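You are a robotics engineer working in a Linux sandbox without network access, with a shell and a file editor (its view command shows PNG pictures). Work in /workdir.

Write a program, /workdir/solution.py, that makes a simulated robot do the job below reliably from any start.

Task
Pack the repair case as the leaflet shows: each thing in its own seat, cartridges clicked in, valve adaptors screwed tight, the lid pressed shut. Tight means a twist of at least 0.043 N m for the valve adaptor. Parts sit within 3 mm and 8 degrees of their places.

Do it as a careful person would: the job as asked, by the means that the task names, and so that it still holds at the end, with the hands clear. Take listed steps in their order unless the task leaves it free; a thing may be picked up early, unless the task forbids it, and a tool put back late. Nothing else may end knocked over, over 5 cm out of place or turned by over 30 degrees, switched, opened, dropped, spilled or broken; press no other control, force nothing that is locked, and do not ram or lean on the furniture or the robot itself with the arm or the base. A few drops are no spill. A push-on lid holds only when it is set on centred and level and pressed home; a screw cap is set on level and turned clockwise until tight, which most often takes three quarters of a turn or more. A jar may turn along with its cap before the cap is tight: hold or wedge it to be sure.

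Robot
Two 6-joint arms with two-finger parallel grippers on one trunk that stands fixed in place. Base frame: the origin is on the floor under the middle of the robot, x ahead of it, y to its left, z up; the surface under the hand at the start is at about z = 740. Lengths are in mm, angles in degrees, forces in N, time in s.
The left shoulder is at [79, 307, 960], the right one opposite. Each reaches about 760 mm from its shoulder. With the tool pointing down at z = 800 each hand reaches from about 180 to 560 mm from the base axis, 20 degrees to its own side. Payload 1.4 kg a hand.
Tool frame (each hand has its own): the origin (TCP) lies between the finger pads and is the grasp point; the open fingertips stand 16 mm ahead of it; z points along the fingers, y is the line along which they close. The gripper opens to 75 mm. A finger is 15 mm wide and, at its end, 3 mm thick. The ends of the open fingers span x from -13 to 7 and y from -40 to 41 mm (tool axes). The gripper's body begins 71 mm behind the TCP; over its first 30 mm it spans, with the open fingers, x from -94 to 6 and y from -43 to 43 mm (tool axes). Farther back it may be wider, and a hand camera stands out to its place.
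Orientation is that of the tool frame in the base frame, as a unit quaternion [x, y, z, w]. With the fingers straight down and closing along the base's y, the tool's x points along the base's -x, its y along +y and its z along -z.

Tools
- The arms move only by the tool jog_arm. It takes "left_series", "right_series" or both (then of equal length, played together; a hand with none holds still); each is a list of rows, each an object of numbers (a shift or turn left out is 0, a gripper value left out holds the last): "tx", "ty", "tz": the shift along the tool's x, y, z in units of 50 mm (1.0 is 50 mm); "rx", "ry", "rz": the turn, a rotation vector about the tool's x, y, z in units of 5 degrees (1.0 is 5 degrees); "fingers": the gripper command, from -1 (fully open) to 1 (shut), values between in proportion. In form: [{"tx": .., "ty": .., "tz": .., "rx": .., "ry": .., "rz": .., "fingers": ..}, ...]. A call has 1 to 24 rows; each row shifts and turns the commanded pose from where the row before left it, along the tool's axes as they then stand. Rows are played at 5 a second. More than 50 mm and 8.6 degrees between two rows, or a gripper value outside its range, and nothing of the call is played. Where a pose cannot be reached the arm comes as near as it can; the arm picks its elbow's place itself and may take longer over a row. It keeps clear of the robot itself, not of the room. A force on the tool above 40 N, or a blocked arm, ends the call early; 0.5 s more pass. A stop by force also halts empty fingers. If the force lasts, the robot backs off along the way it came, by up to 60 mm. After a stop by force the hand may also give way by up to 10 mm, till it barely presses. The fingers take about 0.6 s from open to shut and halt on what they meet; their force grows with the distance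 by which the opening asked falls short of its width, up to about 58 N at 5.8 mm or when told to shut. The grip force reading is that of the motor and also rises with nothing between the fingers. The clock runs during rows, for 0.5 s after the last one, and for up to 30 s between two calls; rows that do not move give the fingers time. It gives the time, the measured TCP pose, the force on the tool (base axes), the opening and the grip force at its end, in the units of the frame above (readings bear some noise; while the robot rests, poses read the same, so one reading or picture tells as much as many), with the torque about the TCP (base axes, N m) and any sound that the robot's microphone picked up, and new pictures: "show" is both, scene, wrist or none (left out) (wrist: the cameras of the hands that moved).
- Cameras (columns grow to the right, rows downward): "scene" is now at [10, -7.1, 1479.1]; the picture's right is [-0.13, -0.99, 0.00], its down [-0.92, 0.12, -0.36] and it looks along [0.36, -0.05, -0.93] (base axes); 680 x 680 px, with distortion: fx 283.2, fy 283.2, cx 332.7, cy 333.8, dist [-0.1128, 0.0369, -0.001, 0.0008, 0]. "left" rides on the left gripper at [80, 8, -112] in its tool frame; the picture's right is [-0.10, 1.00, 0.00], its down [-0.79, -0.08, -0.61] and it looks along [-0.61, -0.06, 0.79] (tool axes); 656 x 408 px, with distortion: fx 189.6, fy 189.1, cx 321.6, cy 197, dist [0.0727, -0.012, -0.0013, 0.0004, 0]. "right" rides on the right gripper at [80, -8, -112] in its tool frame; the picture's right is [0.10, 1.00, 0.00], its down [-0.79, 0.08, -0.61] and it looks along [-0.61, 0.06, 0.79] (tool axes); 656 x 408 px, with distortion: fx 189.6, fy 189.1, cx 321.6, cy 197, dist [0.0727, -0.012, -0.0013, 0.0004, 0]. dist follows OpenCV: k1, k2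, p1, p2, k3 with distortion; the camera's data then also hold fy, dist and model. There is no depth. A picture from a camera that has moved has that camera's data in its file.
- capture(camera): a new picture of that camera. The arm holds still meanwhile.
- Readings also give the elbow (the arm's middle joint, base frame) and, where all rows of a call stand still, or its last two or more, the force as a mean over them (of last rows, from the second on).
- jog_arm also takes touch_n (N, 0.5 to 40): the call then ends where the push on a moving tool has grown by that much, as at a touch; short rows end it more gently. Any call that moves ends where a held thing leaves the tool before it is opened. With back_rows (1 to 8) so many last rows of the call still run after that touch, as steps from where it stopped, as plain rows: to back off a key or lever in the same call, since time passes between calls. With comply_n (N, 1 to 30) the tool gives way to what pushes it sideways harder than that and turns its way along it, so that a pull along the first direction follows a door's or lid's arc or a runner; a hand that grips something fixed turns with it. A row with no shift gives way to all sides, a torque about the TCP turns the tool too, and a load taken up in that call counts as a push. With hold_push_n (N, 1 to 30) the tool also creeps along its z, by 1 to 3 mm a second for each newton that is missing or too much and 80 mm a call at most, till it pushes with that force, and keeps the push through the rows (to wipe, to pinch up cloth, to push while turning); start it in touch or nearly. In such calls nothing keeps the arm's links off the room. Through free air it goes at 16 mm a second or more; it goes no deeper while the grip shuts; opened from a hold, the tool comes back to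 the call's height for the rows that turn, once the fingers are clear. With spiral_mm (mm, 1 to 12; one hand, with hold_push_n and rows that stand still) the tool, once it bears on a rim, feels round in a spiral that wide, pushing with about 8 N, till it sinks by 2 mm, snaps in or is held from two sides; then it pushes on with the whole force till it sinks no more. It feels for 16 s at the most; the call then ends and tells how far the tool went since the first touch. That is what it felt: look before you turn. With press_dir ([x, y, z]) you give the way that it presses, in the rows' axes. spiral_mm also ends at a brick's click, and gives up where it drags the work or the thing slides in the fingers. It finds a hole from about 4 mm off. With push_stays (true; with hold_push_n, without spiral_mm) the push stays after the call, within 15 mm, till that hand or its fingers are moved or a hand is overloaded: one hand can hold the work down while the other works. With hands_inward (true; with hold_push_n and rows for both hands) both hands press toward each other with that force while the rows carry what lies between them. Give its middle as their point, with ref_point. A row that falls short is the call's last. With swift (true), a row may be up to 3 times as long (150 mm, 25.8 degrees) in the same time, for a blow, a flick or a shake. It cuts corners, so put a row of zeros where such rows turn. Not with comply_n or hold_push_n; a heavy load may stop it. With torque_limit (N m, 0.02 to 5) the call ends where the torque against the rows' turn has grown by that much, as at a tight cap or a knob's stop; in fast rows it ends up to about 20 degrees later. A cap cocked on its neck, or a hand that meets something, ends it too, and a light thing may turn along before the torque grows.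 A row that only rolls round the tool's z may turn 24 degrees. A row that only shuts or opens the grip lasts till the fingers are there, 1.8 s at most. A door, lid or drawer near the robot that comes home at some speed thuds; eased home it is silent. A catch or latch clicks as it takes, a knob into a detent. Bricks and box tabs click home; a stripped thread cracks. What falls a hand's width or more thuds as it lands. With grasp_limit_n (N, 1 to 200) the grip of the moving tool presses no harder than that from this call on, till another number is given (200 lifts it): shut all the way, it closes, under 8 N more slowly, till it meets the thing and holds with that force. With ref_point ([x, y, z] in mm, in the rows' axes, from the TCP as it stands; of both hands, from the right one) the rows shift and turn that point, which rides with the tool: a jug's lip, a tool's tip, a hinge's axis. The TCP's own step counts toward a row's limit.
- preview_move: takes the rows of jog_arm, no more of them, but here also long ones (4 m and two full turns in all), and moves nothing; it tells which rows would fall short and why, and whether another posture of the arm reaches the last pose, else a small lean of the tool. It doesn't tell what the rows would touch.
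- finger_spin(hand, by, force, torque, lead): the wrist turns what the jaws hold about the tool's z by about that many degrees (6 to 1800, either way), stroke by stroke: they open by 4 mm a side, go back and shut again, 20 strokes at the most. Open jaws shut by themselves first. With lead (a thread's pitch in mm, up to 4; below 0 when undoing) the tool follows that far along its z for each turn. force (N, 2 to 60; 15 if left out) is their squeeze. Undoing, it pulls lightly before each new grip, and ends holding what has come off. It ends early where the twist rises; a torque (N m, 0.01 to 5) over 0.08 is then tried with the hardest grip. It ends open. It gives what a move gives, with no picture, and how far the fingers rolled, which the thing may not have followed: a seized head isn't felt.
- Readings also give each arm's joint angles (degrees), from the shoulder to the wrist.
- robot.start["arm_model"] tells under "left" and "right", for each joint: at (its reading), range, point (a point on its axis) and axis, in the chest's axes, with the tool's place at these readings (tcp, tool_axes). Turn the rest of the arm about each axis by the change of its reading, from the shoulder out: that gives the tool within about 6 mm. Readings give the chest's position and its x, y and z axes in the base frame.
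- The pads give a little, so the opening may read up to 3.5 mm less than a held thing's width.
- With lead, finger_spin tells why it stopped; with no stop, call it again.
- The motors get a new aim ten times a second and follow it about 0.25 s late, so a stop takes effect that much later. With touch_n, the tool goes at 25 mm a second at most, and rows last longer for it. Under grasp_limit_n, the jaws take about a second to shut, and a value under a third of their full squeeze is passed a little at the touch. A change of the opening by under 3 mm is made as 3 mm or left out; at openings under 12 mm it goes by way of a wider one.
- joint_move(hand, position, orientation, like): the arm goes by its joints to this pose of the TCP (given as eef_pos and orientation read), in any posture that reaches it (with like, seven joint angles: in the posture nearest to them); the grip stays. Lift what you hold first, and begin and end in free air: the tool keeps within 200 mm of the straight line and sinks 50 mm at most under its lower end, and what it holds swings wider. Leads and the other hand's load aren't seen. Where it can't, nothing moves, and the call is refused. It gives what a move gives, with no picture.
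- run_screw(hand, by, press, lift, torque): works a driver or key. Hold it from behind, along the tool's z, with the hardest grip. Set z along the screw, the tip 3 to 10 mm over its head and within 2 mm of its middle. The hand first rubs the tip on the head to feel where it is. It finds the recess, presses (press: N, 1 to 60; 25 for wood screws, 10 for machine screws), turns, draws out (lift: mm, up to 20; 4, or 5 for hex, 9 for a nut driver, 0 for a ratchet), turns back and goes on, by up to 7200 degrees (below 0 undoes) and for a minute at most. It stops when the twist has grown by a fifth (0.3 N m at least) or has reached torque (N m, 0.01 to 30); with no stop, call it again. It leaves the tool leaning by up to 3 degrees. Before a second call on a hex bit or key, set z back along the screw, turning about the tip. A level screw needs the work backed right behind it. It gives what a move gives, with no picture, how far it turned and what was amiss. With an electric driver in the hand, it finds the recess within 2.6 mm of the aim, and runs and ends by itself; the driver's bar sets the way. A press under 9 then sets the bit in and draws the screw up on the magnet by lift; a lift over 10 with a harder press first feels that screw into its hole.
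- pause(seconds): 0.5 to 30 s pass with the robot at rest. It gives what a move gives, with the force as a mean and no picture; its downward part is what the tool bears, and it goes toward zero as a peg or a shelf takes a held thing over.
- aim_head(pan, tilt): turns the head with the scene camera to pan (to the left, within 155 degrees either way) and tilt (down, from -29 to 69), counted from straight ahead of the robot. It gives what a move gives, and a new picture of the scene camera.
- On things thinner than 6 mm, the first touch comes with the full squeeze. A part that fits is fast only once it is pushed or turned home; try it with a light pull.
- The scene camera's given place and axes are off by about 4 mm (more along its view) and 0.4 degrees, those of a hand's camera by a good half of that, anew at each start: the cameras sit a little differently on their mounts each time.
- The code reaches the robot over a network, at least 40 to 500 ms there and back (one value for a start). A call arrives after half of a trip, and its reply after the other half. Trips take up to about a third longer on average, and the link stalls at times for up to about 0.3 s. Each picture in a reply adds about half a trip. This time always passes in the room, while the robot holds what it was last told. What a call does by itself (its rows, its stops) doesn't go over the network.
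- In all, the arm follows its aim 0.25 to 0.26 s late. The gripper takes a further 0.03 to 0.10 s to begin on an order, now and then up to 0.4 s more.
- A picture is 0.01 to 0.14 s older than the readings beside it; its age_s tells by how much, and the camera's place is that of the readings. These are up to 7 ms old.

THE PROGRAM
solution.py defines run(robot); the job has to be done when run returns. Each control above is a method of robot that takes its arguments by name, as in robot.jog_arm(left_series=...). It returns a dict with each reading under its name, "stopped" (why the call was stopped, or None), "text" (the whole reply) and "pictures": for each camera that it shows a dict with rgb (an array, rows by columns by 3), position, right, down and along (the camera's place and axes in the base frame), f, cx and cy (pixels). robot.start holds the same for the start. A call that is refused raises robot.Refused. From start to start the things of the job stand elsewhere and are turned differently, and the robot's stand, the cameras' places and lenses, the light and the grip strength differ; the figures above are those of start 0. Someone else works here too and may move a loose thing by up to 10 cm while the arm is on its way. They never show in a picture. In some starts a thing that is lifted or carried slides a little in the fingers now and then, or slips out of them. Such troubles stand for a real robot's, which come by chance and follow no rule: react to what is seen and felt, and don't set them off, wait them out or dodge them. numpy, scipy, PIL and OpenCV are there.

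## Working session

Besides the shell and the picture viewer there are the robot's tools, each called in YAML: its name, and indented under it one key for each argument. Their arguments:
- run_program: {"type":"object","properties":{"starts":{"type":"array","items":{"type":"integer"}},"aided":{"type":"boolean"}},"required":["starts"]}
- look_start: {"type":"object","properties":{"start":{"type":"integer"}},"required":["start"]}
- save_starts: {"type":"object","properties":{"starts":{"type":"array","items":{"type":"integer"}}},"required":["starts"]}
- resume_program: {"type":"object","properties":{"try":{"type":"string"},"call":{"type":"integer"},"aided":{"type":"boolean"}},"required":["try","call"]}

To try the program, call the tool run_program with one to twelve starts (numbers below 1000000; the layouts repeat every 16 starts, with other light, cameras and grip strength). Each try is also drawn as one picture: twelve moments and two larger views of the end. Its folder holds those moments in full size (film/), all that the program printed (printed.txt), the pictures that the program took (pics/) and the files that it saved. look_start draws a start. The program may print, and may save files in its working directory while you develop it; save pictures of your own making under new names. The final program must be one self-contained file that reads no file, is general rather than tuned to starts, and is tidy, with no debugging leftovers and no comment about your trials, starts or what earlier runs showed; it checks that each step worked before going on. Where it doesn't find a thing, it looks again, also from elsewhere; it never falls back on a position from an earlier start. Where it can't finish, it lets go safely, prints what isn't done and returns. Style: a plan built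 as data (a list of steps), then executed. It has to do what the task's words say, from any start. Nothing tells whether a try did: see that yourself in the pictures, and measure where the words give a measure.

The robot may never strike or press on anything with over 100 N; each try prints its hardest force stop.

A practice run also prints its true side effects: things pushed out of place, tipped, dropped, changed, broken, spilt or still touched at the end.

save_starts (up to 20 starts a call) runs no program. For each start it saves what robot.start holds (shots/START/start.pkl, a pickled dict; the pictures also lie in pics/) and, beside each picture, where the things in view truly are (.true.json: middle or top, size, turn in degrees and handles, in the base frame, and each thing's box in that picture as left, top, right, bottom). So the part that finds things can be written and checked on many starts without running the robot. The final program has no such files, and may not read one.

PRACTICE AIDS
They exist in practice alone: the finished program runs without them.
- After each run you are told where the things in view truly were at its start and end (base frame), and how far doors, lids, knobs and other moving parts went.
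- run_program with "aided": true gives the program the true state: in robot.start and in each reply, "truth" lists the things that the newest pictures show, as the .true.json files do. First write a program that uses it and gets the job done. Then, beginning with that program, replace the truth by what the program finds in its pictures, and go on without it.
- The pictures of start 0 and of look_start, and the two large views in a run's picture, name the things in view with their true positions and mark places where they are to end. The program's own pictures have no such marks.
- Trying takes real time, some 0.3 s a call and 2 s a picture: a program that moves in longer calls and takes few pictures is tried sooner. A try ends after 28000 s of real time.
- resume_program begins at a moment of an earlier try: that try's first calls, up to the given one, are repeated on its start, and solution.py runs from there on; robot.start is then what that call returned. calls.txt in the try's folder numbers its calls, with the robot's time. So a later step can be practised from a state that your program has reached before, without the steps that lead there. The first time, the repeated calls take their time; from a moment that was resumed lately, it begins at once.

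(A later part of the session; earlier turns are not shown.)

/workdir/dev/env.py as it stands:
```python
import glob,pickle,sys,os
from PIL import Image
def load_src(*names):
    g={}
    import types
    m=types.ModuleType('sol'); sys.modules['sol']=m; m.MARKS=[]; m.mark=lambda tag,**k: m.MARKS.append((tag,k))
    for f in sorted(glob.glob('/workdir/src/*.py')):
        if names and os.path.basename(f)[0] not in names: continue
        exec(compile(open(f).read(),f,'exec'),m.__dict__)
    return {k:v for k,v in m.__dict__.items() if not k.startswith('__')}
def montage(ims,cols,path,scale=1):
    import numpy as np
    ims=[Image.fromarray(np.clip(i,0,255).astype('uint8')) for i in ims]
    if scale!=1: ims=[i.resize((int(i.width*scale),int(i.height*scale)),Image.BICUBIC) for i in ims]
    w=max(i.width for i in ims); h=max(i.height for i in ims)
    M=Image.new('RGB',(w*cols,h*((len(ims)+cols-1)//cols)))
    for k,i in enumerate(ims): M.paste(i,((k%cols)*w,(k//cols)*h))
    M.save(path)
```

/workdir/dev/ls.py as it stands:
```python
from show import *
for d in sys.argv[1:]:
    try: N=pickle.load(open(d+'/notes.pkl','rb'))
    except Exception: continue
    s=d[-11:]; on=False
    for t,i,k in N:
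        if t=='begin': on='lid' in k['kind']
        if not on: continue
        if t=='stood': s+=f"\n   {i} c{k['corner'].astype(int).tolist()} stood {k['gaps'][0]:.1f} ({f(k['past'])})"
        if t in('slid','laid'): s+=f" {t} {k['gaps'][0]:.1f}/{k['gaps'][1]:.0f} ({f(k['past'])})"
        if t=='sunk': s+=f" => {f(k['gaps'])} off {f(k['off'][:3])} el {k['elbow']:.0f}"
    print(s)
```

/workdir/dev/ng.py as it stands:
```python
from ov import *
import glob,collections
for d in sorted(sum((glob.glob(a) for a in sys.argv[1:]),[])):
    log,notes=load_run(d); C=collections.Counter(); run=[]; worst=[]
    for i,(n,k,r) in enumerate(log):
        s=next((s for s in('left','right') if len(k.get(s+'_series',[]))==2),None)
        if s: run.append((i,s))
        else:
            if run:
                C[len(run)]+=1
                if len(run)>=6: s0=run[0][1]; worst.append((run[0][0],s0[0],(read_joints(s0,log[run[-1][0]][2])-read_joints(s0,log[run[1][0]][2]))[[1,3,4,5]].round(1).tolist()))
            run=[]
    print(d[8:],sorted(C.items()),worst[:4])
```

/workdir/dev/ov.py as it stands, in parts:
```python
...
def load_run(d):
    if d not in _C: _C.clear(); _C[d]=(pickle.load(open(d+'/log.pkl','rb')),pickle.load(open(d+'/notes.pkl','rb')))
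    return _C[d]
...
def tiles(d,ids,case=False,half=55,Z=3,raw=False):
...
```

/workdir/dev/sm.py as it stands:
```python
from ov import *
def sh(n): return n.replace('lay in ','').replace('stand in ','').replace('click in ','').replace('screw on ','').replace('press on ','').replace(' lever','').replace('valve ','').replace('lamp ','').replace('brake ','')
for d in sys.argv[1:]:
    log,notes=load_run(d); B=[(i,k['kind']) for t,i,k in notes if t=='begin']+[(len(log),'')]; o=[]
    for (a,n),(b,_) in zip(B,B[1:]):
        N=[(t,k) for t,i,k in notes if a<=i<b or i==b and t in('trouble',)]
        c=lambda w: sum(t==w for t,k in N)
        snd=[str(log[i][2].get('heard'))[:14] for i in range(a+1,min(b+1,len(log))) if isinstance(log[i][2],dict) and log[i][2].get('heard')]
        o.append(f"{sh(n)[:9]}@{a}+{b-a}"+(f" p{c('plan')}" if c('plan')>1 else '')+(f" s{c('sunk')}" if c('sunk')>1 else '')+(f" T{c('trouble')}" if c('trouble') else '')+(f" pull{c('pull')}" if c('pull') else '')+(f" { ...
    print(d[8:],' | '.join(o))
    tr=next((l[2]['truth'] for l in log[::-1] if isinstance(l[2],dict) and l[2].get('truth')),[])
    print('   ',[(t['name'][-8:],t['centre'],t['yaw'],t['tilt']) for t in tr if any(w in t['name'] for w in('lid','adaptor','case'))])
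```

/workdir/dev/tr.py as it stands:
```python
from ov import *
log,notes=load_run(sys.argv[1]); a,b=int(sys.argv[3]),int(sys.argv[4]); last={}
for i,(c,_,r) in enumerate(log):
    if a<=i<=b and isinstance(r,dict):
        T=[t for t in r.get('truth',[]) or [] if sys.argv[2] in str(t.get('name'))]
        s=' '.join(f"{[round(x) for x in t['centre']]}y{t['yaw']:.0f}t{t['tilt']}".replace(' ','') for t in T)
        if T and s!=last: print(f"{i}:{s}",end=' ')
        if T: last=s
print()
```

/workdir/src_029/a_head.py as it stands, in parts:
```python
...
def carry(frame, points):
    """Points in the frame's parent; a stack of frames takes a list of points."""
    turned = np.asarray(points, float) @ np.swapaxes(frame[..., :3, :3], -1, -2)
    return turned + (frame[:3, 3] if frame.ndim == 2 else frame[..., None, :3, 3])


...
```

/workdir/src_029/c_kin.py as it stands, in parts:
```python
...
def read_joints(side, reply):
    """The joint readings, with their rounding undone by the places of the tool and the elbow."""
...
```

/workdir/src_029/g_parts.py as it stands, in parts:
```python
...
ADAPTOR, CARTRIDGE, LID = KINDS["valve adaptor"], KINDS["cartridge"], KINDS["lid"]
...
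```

run_program:
  starts: [32,34,35,36]
  aided: true

```text
start 32: the program ran to its end; ended at 2907 s after 1076 calls; force stops 0; side effects: none; picture: runs/031_start32/film.png
truly, at the start (base frame, mm): repair case middle [453.0, -204.0, 751.0], turned -90.0 degrees; tyre lever middle [526.0, 114.0, 746.0], turned 87.0 degrees; tyre lever middle [338.0, 217.0, 746.0], turned 47.0 degrees; tyre lever middle [638.0, 188.0, 746.0], turned -160.0 degrees; rim tape middle [595.0, 21.0, 748.0], turned -33.0 degrees; patch tin middle [436.0, 14.0, 749.0], turned -72.0 degrees; round spoke key middle [589.0, 93.0, 746.0], turned 84.0 degrees; brake pad middle [421.0, 160.0, 747.0], turned -96.0 degrees; brake pad middle [354.0, 31.0, 747.0], turned 178.0 degrees; glue pot middle [307.0, -202.0, 755.0], turned -69.0 degrees; marking chalk middle [517.0, 265.0, 755.0], turned -29.0 degrees; inflator head middle [311.0, -53.0, 755.0], turned 30.0 degrees; lamp cell middle [610.0, -92.0, 755.0], turned -157.0 degrees; lamp cell middle [301.0, -1.0, 755.0], turned -160.0 degrees; gas cartridge middle [371.0, -470.0, 751.0], turned 134.0 degrees; gas cartridge middle [411.0, -623.0, 751.0], turned -11.0 degrees
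truly, at the end (base frame, mm): repair case middle [453.0, -203.0, 751.0], turned -90.0 degrees; tyre lever middle [513.0, -128.0, 752.0], turned -90.0 degrees; tyre lever middle [481.0, -128.0, 752.0], turned -90.0 degrees; tyre lever middle [451.0, -127.0, 752.0], turned -90.0 degrees; rim tape middle [401.0, -96.0, 754.0], turned -90.0 degrees; patch tin middle [401.0, -152.0, 755.0], turned -102.0 degrees; round spoke key middle [399.0, -202.0, 752.0], turned 174.0 degrees; brake pad middle [403.0, -266.0, 753.0], turned -90.0 degrees; brake pad middle [403.0, -240.0, 753.0], turned 92.0 degrees; glue pot middle [393.0, -296.0, 761.0], turned -83.0 degrees; marking chalk middle [391.0, -328.0, 761.0], turned 90.0 degrees; inflator head middle [432.0, -295.0, 761.0], turned -15.0 degrees; lamp cell middle [490.0, -321.0, 761.0], turned -126.0 degrees; lamp cell middle [517.0, -320.0, 761.0], turned 170.0 degrees; gas cartridge middle [510.0, -244.0, 759.0], turned -89.0 degrees; gas cartridge middle [472.0, -245.0, 759.0], turned -90.0 degrees
real 2943 cpu 152

start 34: the program ran to its end; ended at 3599 s after 1351 calls; force stops 0; side effects: none; picture: runs/031_start34/film.png
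truly, at the start (base frame, mm): repair case middle [435.0, -79.0, 751.0], turned -85.0 degrees; tyre lever middle [437.0, 450.0, 746.0], turned -23.0 degrees; tyre lever middle [784.0, 196.0, 746.0], turned -132.0 degrees; tyre lever middle [617.0, 122.0, 746.0], turned -41.0 degrees; rim tape middle [453.0, 158.0, 748.0], turned 125.0 degrees; patch tin middle [527.0, 216.0, 749.0], turned 26.0 degrees; round spoke key middle [595.0, 395.0, 746.0], turned -148.0 degrees; brake pad middle [372.0, 344.0, 747.0], turned 89.0 degrees; brake pad middle [368.0, 254.0, 747.0], turned 7.0 degrees; glue pot middle [709.0, 264.0, 755.0], turned -32.0 degrees; marking chalk middle [321.0, 250.0, 755.0], turned -70.0 degrees; inflator head middle [542.0, 109.0, 755.0], turned -119.0 degrees; lamp cell middle [432.0, 389.0, 755.0], turned -122.0 degrees; lamp cell middle [808.0, 316.0, 755.0], turned 173.0 degrees; gas cartridge middle [635.0, -174.0, 751.0], turned -32.0 degrees; gas cartridge middle [397.0, -380.0, 751.0], turned 32.0 degrees
truly, at the end (base frame, mm): repair case middle [424.0, 25.0, 751.0], turned -98.0 degrees; tyre lever middle [495.0, 93.0, 752.0], turned -98.0 degrees; tyre lever middle [463.0, 97.0, 752.0], turned -97.0 degrees; tyre lever middle [432.0, 100.0, 752.0], turned -98.0 degrees; rim tape middle [387.0, 139.0, 754.0], turned -78.0 degrees; patch tin middle [380.0, 84.0, 755.0], turned 168.0 degrees; round spoke key middle [371.0, 35.0, 752.0], turned -169.0 degrees; brake pad middle [366.0, -29.0, 753.0], turned 82.0 degrees; brake pad middle [369.0, -3.0, 753.0], turned 83.0 degrees; glue pot middle [353.0, -59.0, 761.0], turned 115.0 degrees; marking chalk middle [347.0, -90.0, 761.0], turned 143.0 degrees; inflator head middle [392.0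, -63.0, 761.0], turned 142.0 degrees; lamp cell middle [472.0, -100.0, 761.0], turned -56.0 degrees; lamp cell middle [446.0, -96.0, 761.0], turned 174.0 degrees; gas cartridge middle [438.0, -19.0, 759.0], turned -98.0 degrees; gas cartridge middle [475.0, -24.0, 759.0], turned -98.0 degrees
screw on valve adaptor 1: the fingers missed the valve adaptor
real 3445 cpu 275

start 35: the program ran to its end; ended at 2511 s after 1006 calls; force stops 0; side effects: none; picture: runs/031_start35/film.png
truly, at the start (base frame, mm): repair case middle [434.0, -34.0, 751.0], turned 82.0 degrees; tyre lever middle [241.0, 217.0, 746.0], turned -5.0 degrees; tyre lever middle [636.0, 213.0, 746.0], turned 126.0 degrees; tyre lever middle [581.0, 370.0, 746.0], turned -103.0 degrees; rim tape middle [363.0, 204.0, 748.0], turned -76.0 degrees; patch tin middle [207.0, 135.0, 749.0], turned 160.0 degrees; round spoke key middle [504.0, 259.0, 746.0], turned 92.0 degrees; brake pad middle [243.0, 65.0, 747.0], turned 120.0 degrees; brake pad middle [418.0, 284.0, 747.0], turned 162.0 degrees; glue pot middle [369.0, 277.0, 755.0], turned 38.0 degrees; marking chalk middle [235.0, -152.0, 755.0], turned -101.0 degrees; inflator head middle [509.0, 183.0, 755.0], turned -95.0 degrees; lamp cell middle [261.0, 291.0, 755.0], turned -142.0 degrees; lamp cell middle [443.0, 203.0, 755.0], turned -159.0 degrees; gas cartridge middle [240.0, -44.0, 751.0], turned 96.0 degrees; gas cartridge middle [297.0, -250.0, 751.0], turned -6.0 degrees
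truly, at the end (base frame, mm): repair case middle [366.0, 11.0, 751.0], turned 92.0 degrees; tyre lever middle [307.0, -67.0, 752.0], turned 92.0 degrees; tyre lever middle [339.0, -66.0, 752.0], turned 92.0 degrees; tyre lever middle [370.0, -65.0, 752.0], turned 92.0 degrees; rim tape middle [420.0, -96.0, 754.0], turned -146.0 degrees; patch tin middle [418.0, -39.0, 755.0], turned 131.0 degrees; round spoke key middle [420.0, 11.0, 752.0], turned 64.0 degrees; brake pad middle [413.0, 74.0, 753.0], turned 92.0 degrees; brake pad middle [414.0, 48.0, 753.0], turned 92.0 degrees; glue pot middle [422.0, 106.0, 761.0], turned 10.0 degrees; marking chalk middle [423.0, 137.0, 761.0], turned -85.0 degrees; inflator head middle [383.0, 104.0, 761.0], turned 103.0 degrees; lamp cell middle [298.0, 128.0, 761.0], turned 159.0 degrees; lamp cell middle [324.0, 128.0, 761.0], turned 175.0 degrees; gas cartridge middle [307.0, 51.0, 759.0], turned 92.0 degrees; gas cartridge middle [345.0, 52.0, 759.0], turned 91.0 degrees
real 2616 cpu 158

start 36: the program ran to its end; ended at 3313 s after 1304 calls; force stops 0; side effects: none; picture: runs/031_start36/film.png
truly, at the start (base frame, mm): repair case middle [612.0, -37.0, 751.0], turned 96.0 degrees; tyre lever middle [421.0, 313.0, 746.0], turned 77.0 degrees; tyre lever middle [582.0, 312.0, 746.0], turned -77.0 degrees; tyre lever middle [538.0, 456.0, 746.0], turned -164.0 degrees; rim tape middle [657.0, 384.0, 748.0], turned -151.0 degrees; patch tin middle [441.0, 134.0, 749.0], turned 90.0 degrees; round spoke key middle [472.0, -5.0, 746.0], turned -22.0 degrees; brake pad middle [591.0, 151.0, 747.0], turned 106.0 degrees; brake pad middle [515.0, 186.0, 747.0], turned -70.0 degrees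; glue pot middle [788.0, 327.0, 755.0], turned -103.0 degrees; marking chalk middle [508.0, 240.0, 755.0], turned -90.0 degrees; inflator head middle [432.0, 66.0, 755.0], turned -20.0 degrees; lamp cell middle [414.0, 203.0, 755.0], turned 145.0 degrees; lamp cell middle [512.0, 368.0, 755.0], turned -161.0 degrees; gas cartridge middle [407.0, -222.0, 751.0], turned 160.0 degrees; gas cartridge middle [405.0, -314.0, 751.0], turned -121.0 degrees
truly, at the end (base frame, mm): repair case middle [475.0, 133.0, 751.0], turned 92.0 degrees; tyre lever middle [417.0, 55.0, 752.0], turned 92.0 degrees; tyre lever middle [448.0, 56.0, 752.0], turned 93.0 degrees; tyre lever middle [480.0, 57.0, 752.0], turned 92.0 degrees; rim tape middle [529.0, 28.0, 754.0], turned 164.0 degrees; patch tin middle [527.0, 83.0, 755.0], turned 61.0 degrees; round spoke key middle [528.0, 133.0, 752.0], turned -170.0 degrees; brake pad middle [523.0, 171.0, 753.0], turned 92.0 degrees; brake pad middle [522.0, 197.0, 753.0], turned -88.0 degrees; glue pot middle [531.0, 228.0, 761.0], turned 35.0 degrees; marking chalk middle [532.0, 260.0, 761.0], turned 121.0 degrees; inflator head middle [492.0, 226.0, 761.0], turned 13.0 degrees; lamp cell middle [406.0, 249.0, 761.0], turned 162.0 degrees; lamp cell middle [433.0, 250.0, 761.0], turned 15.0 degrees; gas cartridge middle [416.0, 174.0, 759.0], turned 92.0 degrees; gas cartridge middle [454.0, 174.0, 759.0], turned 92.0 degrees
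click in cartridge 2: the cartridge has left the fingers
real 3272 cpu 220
```

```bash
cd /workdir/dev; python3 sm.py ../runs/031* | fold -w 220 | head -120; python3 ls.py ../runs/031*; python3 ng.py '../runs/031*' | cut -c1-90; python3 show.py ../runs/031_start36 "cartridge 2" | fold -w 220;  python3 show.py ../runs/031_start34 "adaptor 1" | fold -w 220 | head -6
```

```text
031_start32 look roun@0+56 | bring the@56+0 | green@56+53 p2 | yellow@109+50 p2 | blue@159+55 p2 | cartridge@214+25 ['snap'] | cartridge@239+25 ['snap'] | spoke key@264+51 p2 | patch tin@315+25 | rim tape@340+51 p2 | pad
 1@391+27 | pad 2@418+49 p2 | adaptor 1@467+169 p2 | adaptor 2@636+185 p3 | cell 1@821+32 | cell 2@853+50 p2 | inflator @903+25 | chalk@928+46 p2 | glue pot@974+27 | lid@1001+72 p2 pull1 ['snap'] | stand cle@1073+4
    [('air case', [453.0, -203.0, 751.0], -90.0, 0)]
031_start34 look roun@0+59 | bring the@59+43 p2 | green@102+51 p2 | yellow@153+94 p2 pull2 | blue@247+38 | cartridge@285+54 p2 ['snap'] | cartridge@339+48 p2 ['snap'] | spoke key@387+38 | patch tin@425+35 | rim tape@460+
36 | pad 1@496+33 | pad 2@529+22 | adaptor 1@551+190 p4 T1 | adaptor 2@741+174 p3 | cell 1@915+55 p2 | cell 2@970+228 p2 pull8 | inflator @1198+41 | chalk@1239+41 | glue pot@1280+32 | lid@1312+36 ['snap'] | stand cle@134
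8+4
    [('air case', [424.0, 25.0, 751.0], -98.0, 0)]
031_start35 look roun@0+80 | bring the@80+65 p4 | green@145+53 p2 | yellow@198+48 p2 | blue@246+55 p2 | cartridge@301+28 ['snap'] | cartridge@329+31 ['snap'] | spoke key@360+25 | patch tin@385+29 | rim tape@414+25 | pad 
1@439+29 | pad 2@468+26 | adaptor 1@494+161 p2 | adaptor 2@655+173 p2 | cell 1@828+25 | cell 2@853+29 | inflator @882+31 | chalk@913+24 | glue pot@937+26 | lid@963+40 ['snap'] | stand cle@1003+4
    [('air case', [366.0, 11.0, 751.0], 92.0, 0)]
031_start36 look roun@0+55 | bring the@55+168 p9 | green@223+37 | yellow@260+81 s5 | blue@341+31 | cartridge@372+70 p3 ['snap'] | cartridge@442+70 p3 T1 ['snap'] | spoke key@512+26 | patch tin@538+26 | rim tape@564+48 p2
 | pad 1@612+26 | pad 2@638+25 | adaptor 1@663+188 p3 | adaptor 2@851+179 p3 | cell 1@1030+28 | cell 2@1058+31 p2 | inflator @1089+26 | chalk@1115+27 | glue pot@1142+67 p2 pull1 | lid@1209+92 p3 pull1 ['snap'] | stand cl
e@1301+4
    [('air case', [475.0, 133.0, 751.0], 92.0, 0)]
031_start32
   1058 c[-1, -1] stood -8.2 (-6.3 -6.4) slid -9.5/24 (1.3 -3.8) laid -9.0/13 (-.1 -1.7) slid -8.9/22 (.7 -.7) laid -8.7/-4 (-.2 .6) => -8.8 -4.1 off -1.2 .1 2.0 el 93
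031_start34
   1335 c[-1, -1] stood -10.8 (-5.0 -2.9) slid -12.2/22 (2.7 -.9) laid -8.0/14 (2.4 -1.1) slid -7.2/22 (2.9 1.6) laid -8.3/-4 (1.9 .4) => -9.5 -4.0 off -2.1 .5 1.6 el 63
031_start35
   990 c[1, -1] stood -6.2 (-6.7 -4.2) slid -7.0/26 (.1 -7.1) laid -7.3/14 (-.3 -6.6) slid -7.2/22 (-1.3 -4.7) laid -4.9/-0 (-.2 -1.5) => -7.4 -4.8 off -2.8 .5 2.3 el 76
031_start36
   1288 c[-1, 1] stood -6.4 (-6.3 -3.9) slid -11.0/21 (2.0 -2.0) laid -8.0/16 (.8 -4.2) slid -9.0/25 (1.4 -2.3) laid -8.2/-4 (.2 -2.5) => -10.1 -4.6 off -1.2 -1.6 1.1 el 70
031_start32 [(1, 15), (2, 15), (3, 9), (4, 9), (5, 3), (6, 3)] [(372, 'r', [-0.4, 0.1, 0.0
031_start34 [(1, 20), (2, 7), (3, 11), (4, 2), (5, 8), (6, 17)] [(256, 'l', [-0.7, -0.1, 0
031_start35 [(1, 14), (2, 9), (3, 10), (4, 8), (5, 7), (6, 2)] [(172, 'l', [-0.4, 0.0, 0.0
031_start36 [(1, 29), (2, 11), (3, 21), (4, 3), (5, 4), (6, 3)] [(487, 'l', [-0.3, -0.0, 0

begin442 kind=click in cartridge 2 | plan442 kind=cartridge cost=26 side=right tilt=.0 | thing446 0.65 [.6 2.5 -1.1 -.0 .0 -2.8] | touch449 rise=-.5 elbow=109 lean=.1 | thing450 0.65 [-.3 -.7 -.2 -.0 .0 .2] | shut451 ope
ning=21 off=1.5 .3 tips=.1 | trouble453 why=the cartridge has left the fingers | follow459 score=.8 change=-1.5 -.3 .0 -.0 -.0 -.1 | plan459 kind=cartridge cost=29 side=right tilt=7.5 | thing462 0.68 [-.9 .1 -1.1 -.0 .0 
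-2.5] | touch465 rise=2.1 elbow=124 lean=7.3 | thing466 0.67 [.4 1.0 2.0 .0 -.0 .1] | shut467 opening=21 off=-3.1 -.3 tips=.0 | plan476 kind=cartridge cost=16.3 side=left direct tilt=23 | thing482 0.77 [.0 -.5 .4 .0 .0 -
.4] | touch485 rise=-1.2 elbow=55 lean=22 finely | thing486 0.67 [-3.2 7.4 3.4 .0 .0 .5] | shut493 opening=21 off=3.2 -.3 tips=2.9 | again496 likeness=None | load496 0.84 [1.2 -1.2 -.0 .0 .0 .1] | held498 0.34 | over498 
gap=13.3 change=.0 2.0 .0 -3.3 -3.1 .1 lean=1.1 | held504 0.32 | over504 gap=13.9 change=.0 2.0 .0 .3 .0 .1 lean=1.1 | held506 0.35 | sunk506 elbow=100 lean=22 gaps=-12.2 -11.8 off=.1 .4 1.6 -.0 .4 -.0 | 

begin551 kind=screw on valve adaptor 1 | plan551 kind=valve adaptor cost=1.4 side=right direct tilt=.0 | thing556 0.77 [5.9 -5.7 3.3 -99 44 99] | plan556 kind=valve adaptor cost=18.7 side=right tilt=45 | thing559 0.79 [-
.2 -.1 .5 -91 100 -.1] | touch562 rise=-2.7 elbow=144 lean=45 | thing563 0.88 [4.8 -7.3 -2.9 .0 .0 -2.2] | shut570 opening=.0 off=2.8 -1.6 tips=.6 | trouble571 why=the fingers missed the valve adaptor | follow575 score=.
8 change=-.2 -.3 -.0 -.0 -.0 .4 | plan578 kind=valve adaptor cost=19.3 side=right tilt=30 | thing582 0.76 [-1.8 -2.6 -7.7 .0 .0 .1] | touch585 rise=-1.2 elbow=134 lean=31 | thing586 0.62 [-1.4 -.0 -9.0 .0 .0 -.0] | shut5
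87 opening=13.7 off=-2.4 -1.0 tips=.1 | plan594 kind=valve adaptor cost=1.4 side=right direct tilt=.0 | thing598 0.78 [-3.3 -4.8 -5.1 -.0 -.0 -.0] | touch601 rise=1.1 elbow=101 lean=.3 finely | thing602 0.63 [1.6 -3.1 -5
.1 -.0 -.0 .0] | shut607 opening=13.7 off=-.4 -.2 tips=2.5 | again610 likeness=None | load610 0.61 [.3 -.6 -.0 -.0 -.0 .0] | held613 0.51 | over613 gap=13.9 change=.0 2.1 .0 -.8 .5 .0 lean=.1 | held621 0.36/0.43@-1 | sun
```

```bash
cd /workdir/dev; python3 - <<'E'
from ov import *
T=[]
for d,ids in (('../runs/031_start34',[559,563]),):
    T+=tiles(d,ids,half=50,Z=3,raw=True)
    log,notes=load_run(d)
    for t,i,k in notes:
        if t=='thing' and i in ids: print(i,carry(k['found'],ADAPTOR.centre),k['found'][:3,2],k['tool'][:3,3],k['camera'][:3,3])
    for i in range(559,573):
        r=log[i][2]; print(i,len(log[i][1].get('right_series',[])),read_joints('right',r),np.array(r['right_eef_pos']),r['right_width'],[(t['centre'],t['yaw'],t['tilt']) for t in r.get('truth',[]) if 'adap' in t['name']])
log,notes=load_run('../runs/029_start28')
ids=[]
for n,(t,i,k) in enumerate(notes):
    if t=='trouble': ids=[j for tt,j,kk in notes[n-6:n] if tt=='thing']; print([(tt,j,kk.get('off'),kk.get('tips'),kk.get('lean')) for tt,j,kk in notes[n-6:n]])
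for t,i,k in notes:
    if t=='thing' and i in ids: print(i,carry(k['found'],ADAPTOR.centre),k['found'][:3,2],k['tool'][:3,3],k['camera'][:3,3])
T+=tiles('../runs/029_start28',ids,half=50,Z=3,raw=True)
montage(T,4,'../v/ov.png')
E
```

```text
559 [ 386.7 -307.3  747.8] [-0.7  0.7 -0. ] [ 381.5 -299.5  796.3] [ 288.3 -205.9  818.4]
563 [ 388.8 -311.3  744.4] [-0.6  0.8 -0. ] [ 383.2 -301.2  754.3] [ 289.8 -207.5  775.2]
559 1 [ 13.6  15.4 142.2  -2.9 126.   48.1] [ 377.4 -296.5  792.2] 44.8 []
560 10 [ 13.4  23.8 143.4 -14.1 126.   47.7] [ 384.  -295.8  759.4] 44.8 []
561 9 [ 13.5  25.4 143.3 -14.2 126.5  47.7] [ 379.4 -297.9  752.4] 44.8 []
562 3 [ 13.6  25.3 143.4 -14.2 126.5  47.6] [ 379.4 -297.9  752.7] 44.8 []
563 1 [ 13.6  25.3 143.4 -14.2 126.5  47.6] [ 379.4 -297.9  752.7] 44.8 []
564 7 [ 13.6  23.5 143.3 -14.2 126.5  47.6] [ 385.9 -295.7  761.9] 44.8 []
565 2 [ 13.7  23.5 143.3 -10.9 125.3  50.9] [ 374.9 -293.3  756.1] 44.8 []
566 2 [ 13.6  23.5 143.3 -10.9 125.3  52.3] [ 376.  -293.   756.2] 44.8 []
567 2 [ 13.6  23.5 143.3 -10.9 125.3  51.5] [ 375.6 -293.5  756.2] 44.8 []
568 9 [ 13.8  24.3 143.3 -11.1 125.8  51.5] [ 373.4 -294.5  753.1] 44.8 []
569 3 [ 13.9  24.3 143.3 -11.1 125.8  51.5] [ 373.4 -294.   753.2] 44.8 []
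570 4 [ 14.   24.3 143.3 -11.  125.9  51.5] [ 373.2 -294.   753.4] 0.0 []
571 1 [ 14.   24.3 143.3 -11.  125.9  51.5] [ 373.2 -293.9  753.4] 35.0 []
572 1 [ 13.9  24.3 143.3 -11.2 125.8  51.5] [ 374.3 -293.7  753.4] 44.1 []
[('plan', 646, None, None, None), ('find', 651, None, None, None), ('thing', 651, None, None, None), ('touch', 654, None, None, np.float64(45.539510075198216)), ('thing', 655, None, None, None), ('shut', 660, array([-2.5, -0.7]), np.float64(0.10932323065151195), None)]
651 [577.  -59.7 748.4] [-0.4 -0.9  0. ] [567.9 -67.  795.8] [ 499.7 -182.   818.6]
655 [577.1 -56.5 744.6] [-0.4 -0.9  0. ] [575.3 -66.4 754.3] [ 528.7 -192.   775.5]
```

View /workdir/v/ov.png

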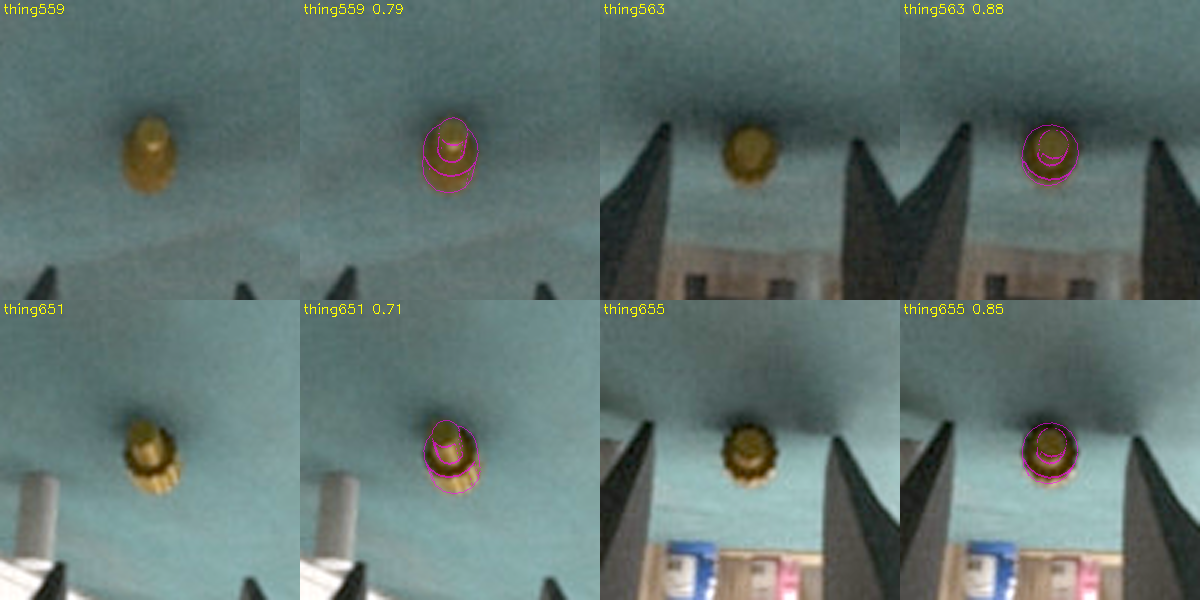

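```bash
cd /workdir/dev; python3 show.py ../runs/031_start34 "cell 2" | tr '|' '\n' | grep -E "pull|plan|rest|trouble|thing" | cut -c1-110 | awk '!/thing/ || !(n++%3)' | tr '\n' '|' | fold -w 220; echo; python3 tr.py ../runs/031_start34 "lamp cell" 970 1160 | fold -w 220 | head -12;  python3 show.py ../runs/031_start36 "yellow" | fold -w 220
```

```text
 pull970 kind=lamp cell cost=26 tilt=76 way=-126 34 elbow=46 | thing975 0.92 [-2.8 8.0 -5.1 -.0 -.0 .0] | rest988 off=3.5 -2.4 1.9 kind=lamp cell score=1.0 | pulled992 share=1.0 off=-5.3 -9.8 -18.8 kind=lamp cell score=1
.0 | pull998 kind=lamp cell cost=25 tilt=68 way=-90 6.3 elbow=51 | thing1002 0.89 [-3.9 6.6 -.3 -.0 .0 2.6] | rest1010 off=4.9 .5 2.3 kind=lamp cell score=1.0 | pulled1012 share=.5 off=-.0 -2.2 -7.9 kind=lamp cell score=
1.0 | pull1019 kind=lamp cell cost=25 tilt=68 way=-90 6.3 elbow=51 | thing1023 0.91 [-.7 5.7 -1.1 -.0 .0 2.4] | rest1031 off=4.3 .1 1.8 kind=lamp cell score=1.0 | pulled1033 share=.5 off=-1.4 -2.6 -8.8 kind=lamp cell sco
re=1.0 | pull1040 kind=lamp cell cost=25 tilt=68 way=-90 6.3 elbow=51 | thing1044 0.90 [-4.2 7.5 -.9 -.0 .0 2.1] | rest1052 off=5.3 -1.8 1.9 kind=lamp cell score=1.0 | pulled1054 share=.5 off=-.2 -4.1 -9.4 kind=lamp cell
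 score=1.0 | pull1061 kind=lamp cell cost=21 tilt=64 way=-130 9.1 elbow=49 | thing1065 0.89 [-3.1 5.2 -.1 -.0 .0 2.1] | rest1073 off=5.9 -1.1 2.2 kind=lamp cell score=1.0 | pulled1075 share=.3 off=.5 -2.7 -7.8 kind=lamp 
cell score=1.0 | pull1082 kind=lamp cell cost=21 tilt=64 way=-128 23 elbow=52 | thing1086 0.92 [-2.9 6.3 .9 -.0 .0 8.7] | rest1094 off=5.7 -.9 1.9 kind=lamp cell score=1.0 | pulled1096 share=.3 off=-.2 -4.6 -8.6 kind=lam
p cell score=1.0 | pull1103 kind=lamp cell cost=20 tilt=64 way=-128 23 elbow=55 | thing1107 0.91 [-1.3 7.5 -1.1 -.0 .0 7.9] | rest1115 off=5.8 -1.0 1.9 kind=lamp cell score=1.0 | pulled1117 share=.3 off=-1.0 -4.4 -9.1 ki
nd=lamp cell score=1.0 | pull1124 kind=lamp cell cost=20 tilt=60 way=-128 23 elbow=50 | thing1128 0.89 [-2.1 8.1 -.8 -.0 .0 8.1] | rest1138 off=5.9 -1.2 2.8 kind=lamp cell score=1.0 | pulled1140 share=.3 off=-.7 -5.6 -8.
1 kind=lamp cell score=1.0 | plan1147 kind=lamp cell cost=41 side=left tilt=53 | thing1151 0.87 [-1.7 3.3 2.1 -.0 .0 .3] | plan1169 kind=lamp cell cost=1.5 side=right direct tilt=.0 | thing1181 0.85 [-.0 1.0 .4 -.0 -.0 .
0] |
970:[472,-100,761]y-56t0 [808,316,755]y173t0 982:[472,-100,761]y-56t0 [808,316,755]y173t1 986:[472,-100,761]y-56t0 [809,316,755]y173t5 987:[472,-100,761]y-56t0 [809,316,755]y173t4 989:[472,-100,761]y-56t0 [787,317,746]y8
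8t90 1008:[472,-100,761]y-56t0 [792,317,746]y88t90 1011:[472,-100,761]y-56t0 [790,316,746]y88t90 1032:[472,-100,761]y-56t0 [787,316,746]y88t90 1053:[472,-100,761]y-56t0 [783,316,746]y88t90 1071:[472,-100,761]y-56t0 [785,
316,747]y107t86 1072:[472,-100,761]y-56t0 [784,316,746]y88t90 1074:[472,-100,761]y-56t0 [780,316,746]y88t90 1092:[472,-100,761]y-56t0 [781,316,746]y88t90 1095:[472,-100,761]y-56t0 [776,315,746]y88t90 1113:[472,-100,761]y
-56t0 [777,315,746]y88t90 1116:[472,-100,761]y-56t0 [774,315,746]y88t90 1136:[472,-100,761]y-56t0 [775,315,746]y88t90 1139:[472,-100,761]y-56t0 [772,316,746]y88t90 

begin260 kind=lay in yellow lever | plan260 kind=yellow lever cost=2.0 side=left direct tilt=.0 | thing264 0.88 [-1.0 -.0 -.0 -.0 .0 -.2] | touch267 rise=.1 elbow=65 lean=.2 finely | thing268 0.83 [-.4 .5 .9 -.0 .0 .1] |
 shut277 opening=7.0 off=1.0 .3 tips=7.0 | again280 likeness=None | load280 0.91 [.0 .4 .1 -.0 .0 -.2] | held283 -0.03/0.46@-2 | over283 gap=14.1 change=.0 1.9 .0 -.0 1.9 -.3 lean=1.1 | shoved288 depth=2.1 past=-.3 .7 co
rner=-1.0 1.0 | held290 -0.05/0.40@-2 | sunk290 elbow=65 lean=1.2 gaps=-2.9 -1.9 off=-.5 -.1 1.7 -.8 -.5 -.3 | held292 0.03/0.48@-1 | over292 gap=17.3 change=.0 2.1 .0 1.7 2.4 -.4 lean=13.0 rough | held294 0.04/0.43@-2 |
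 over294 gap=10.2 change=.0 1.3 .0 -.7 -.6 -.4 lean=.9 | shoved300 depth=1.5 past=-1.1 .3 corner=-1.0 1.0 | held302 -0.00/0.33@-2 | sunk302 elbow=64 lean=.8 gaps=-2.8 -2.4 off=-1.0 -.6 1.5 -.5 -.2 -.5 | held304 0.09/0.49
@-1 | over304 gap=17.1 change=.0 2.1 .0 2.4 3.4 .5 lean=13.0 rough | held306 0.10/0.43@-1 | over306 gap=10.2 change=.0 1.3 .0 .2 -.6 -.2 lean=1.0 | shoved312 depth=1.4 past=-1.8 -1.2 corner=-1.0 1.0 | held314 0.14/0.39@-
1 | sunk314 elbow=64 lean=2.1 gaps=-1.3 1.2 off=1.6 -.8 4.0 -1.2 -1.3 .0 | held316 0.24/0.50@-1 | over316 gap=15.2 change=.0 1.8 .0 2.0 1.6 -1.4 lean=13.0 rough | held318 0.24/0.45@-1 | over318 gap=9.0 change=.0 1.1 .0 .
0 -1.4 -.7 lean=.9 | shoved326 depth=.9 past=1.5 1.3 corner=-1.0 1.0 | held328 0.06/0.39@-1 | sunk328 elbow=64 lean=.2 gaps=-2.7 -2.4 off=-1.1 -.7 1.5 -.1 .2 -.1 | held330 0.10/0.54@-1 | over330 gap=15.8 change=.0 2.0 .0
 3.3 1.9 .0 lean=13.9 rough | held333 0.13/0.49@-1 | over333 gap=9.6 change=.0 1.3 .0 .2 .9 -.3 lean=.1 | shoved336 depth=2.4 past=-.2 .2 corner=-1.0 1.0 | held338 0.06/0.47@-1 | sunk338 elbow=64 lean=.4 gaps=-2.8 -2.5 o
ff=-1.1 -.2 1.4 -.2 .1 .5 | packed341 score=.7 off=.4 .0 .1 | 
```

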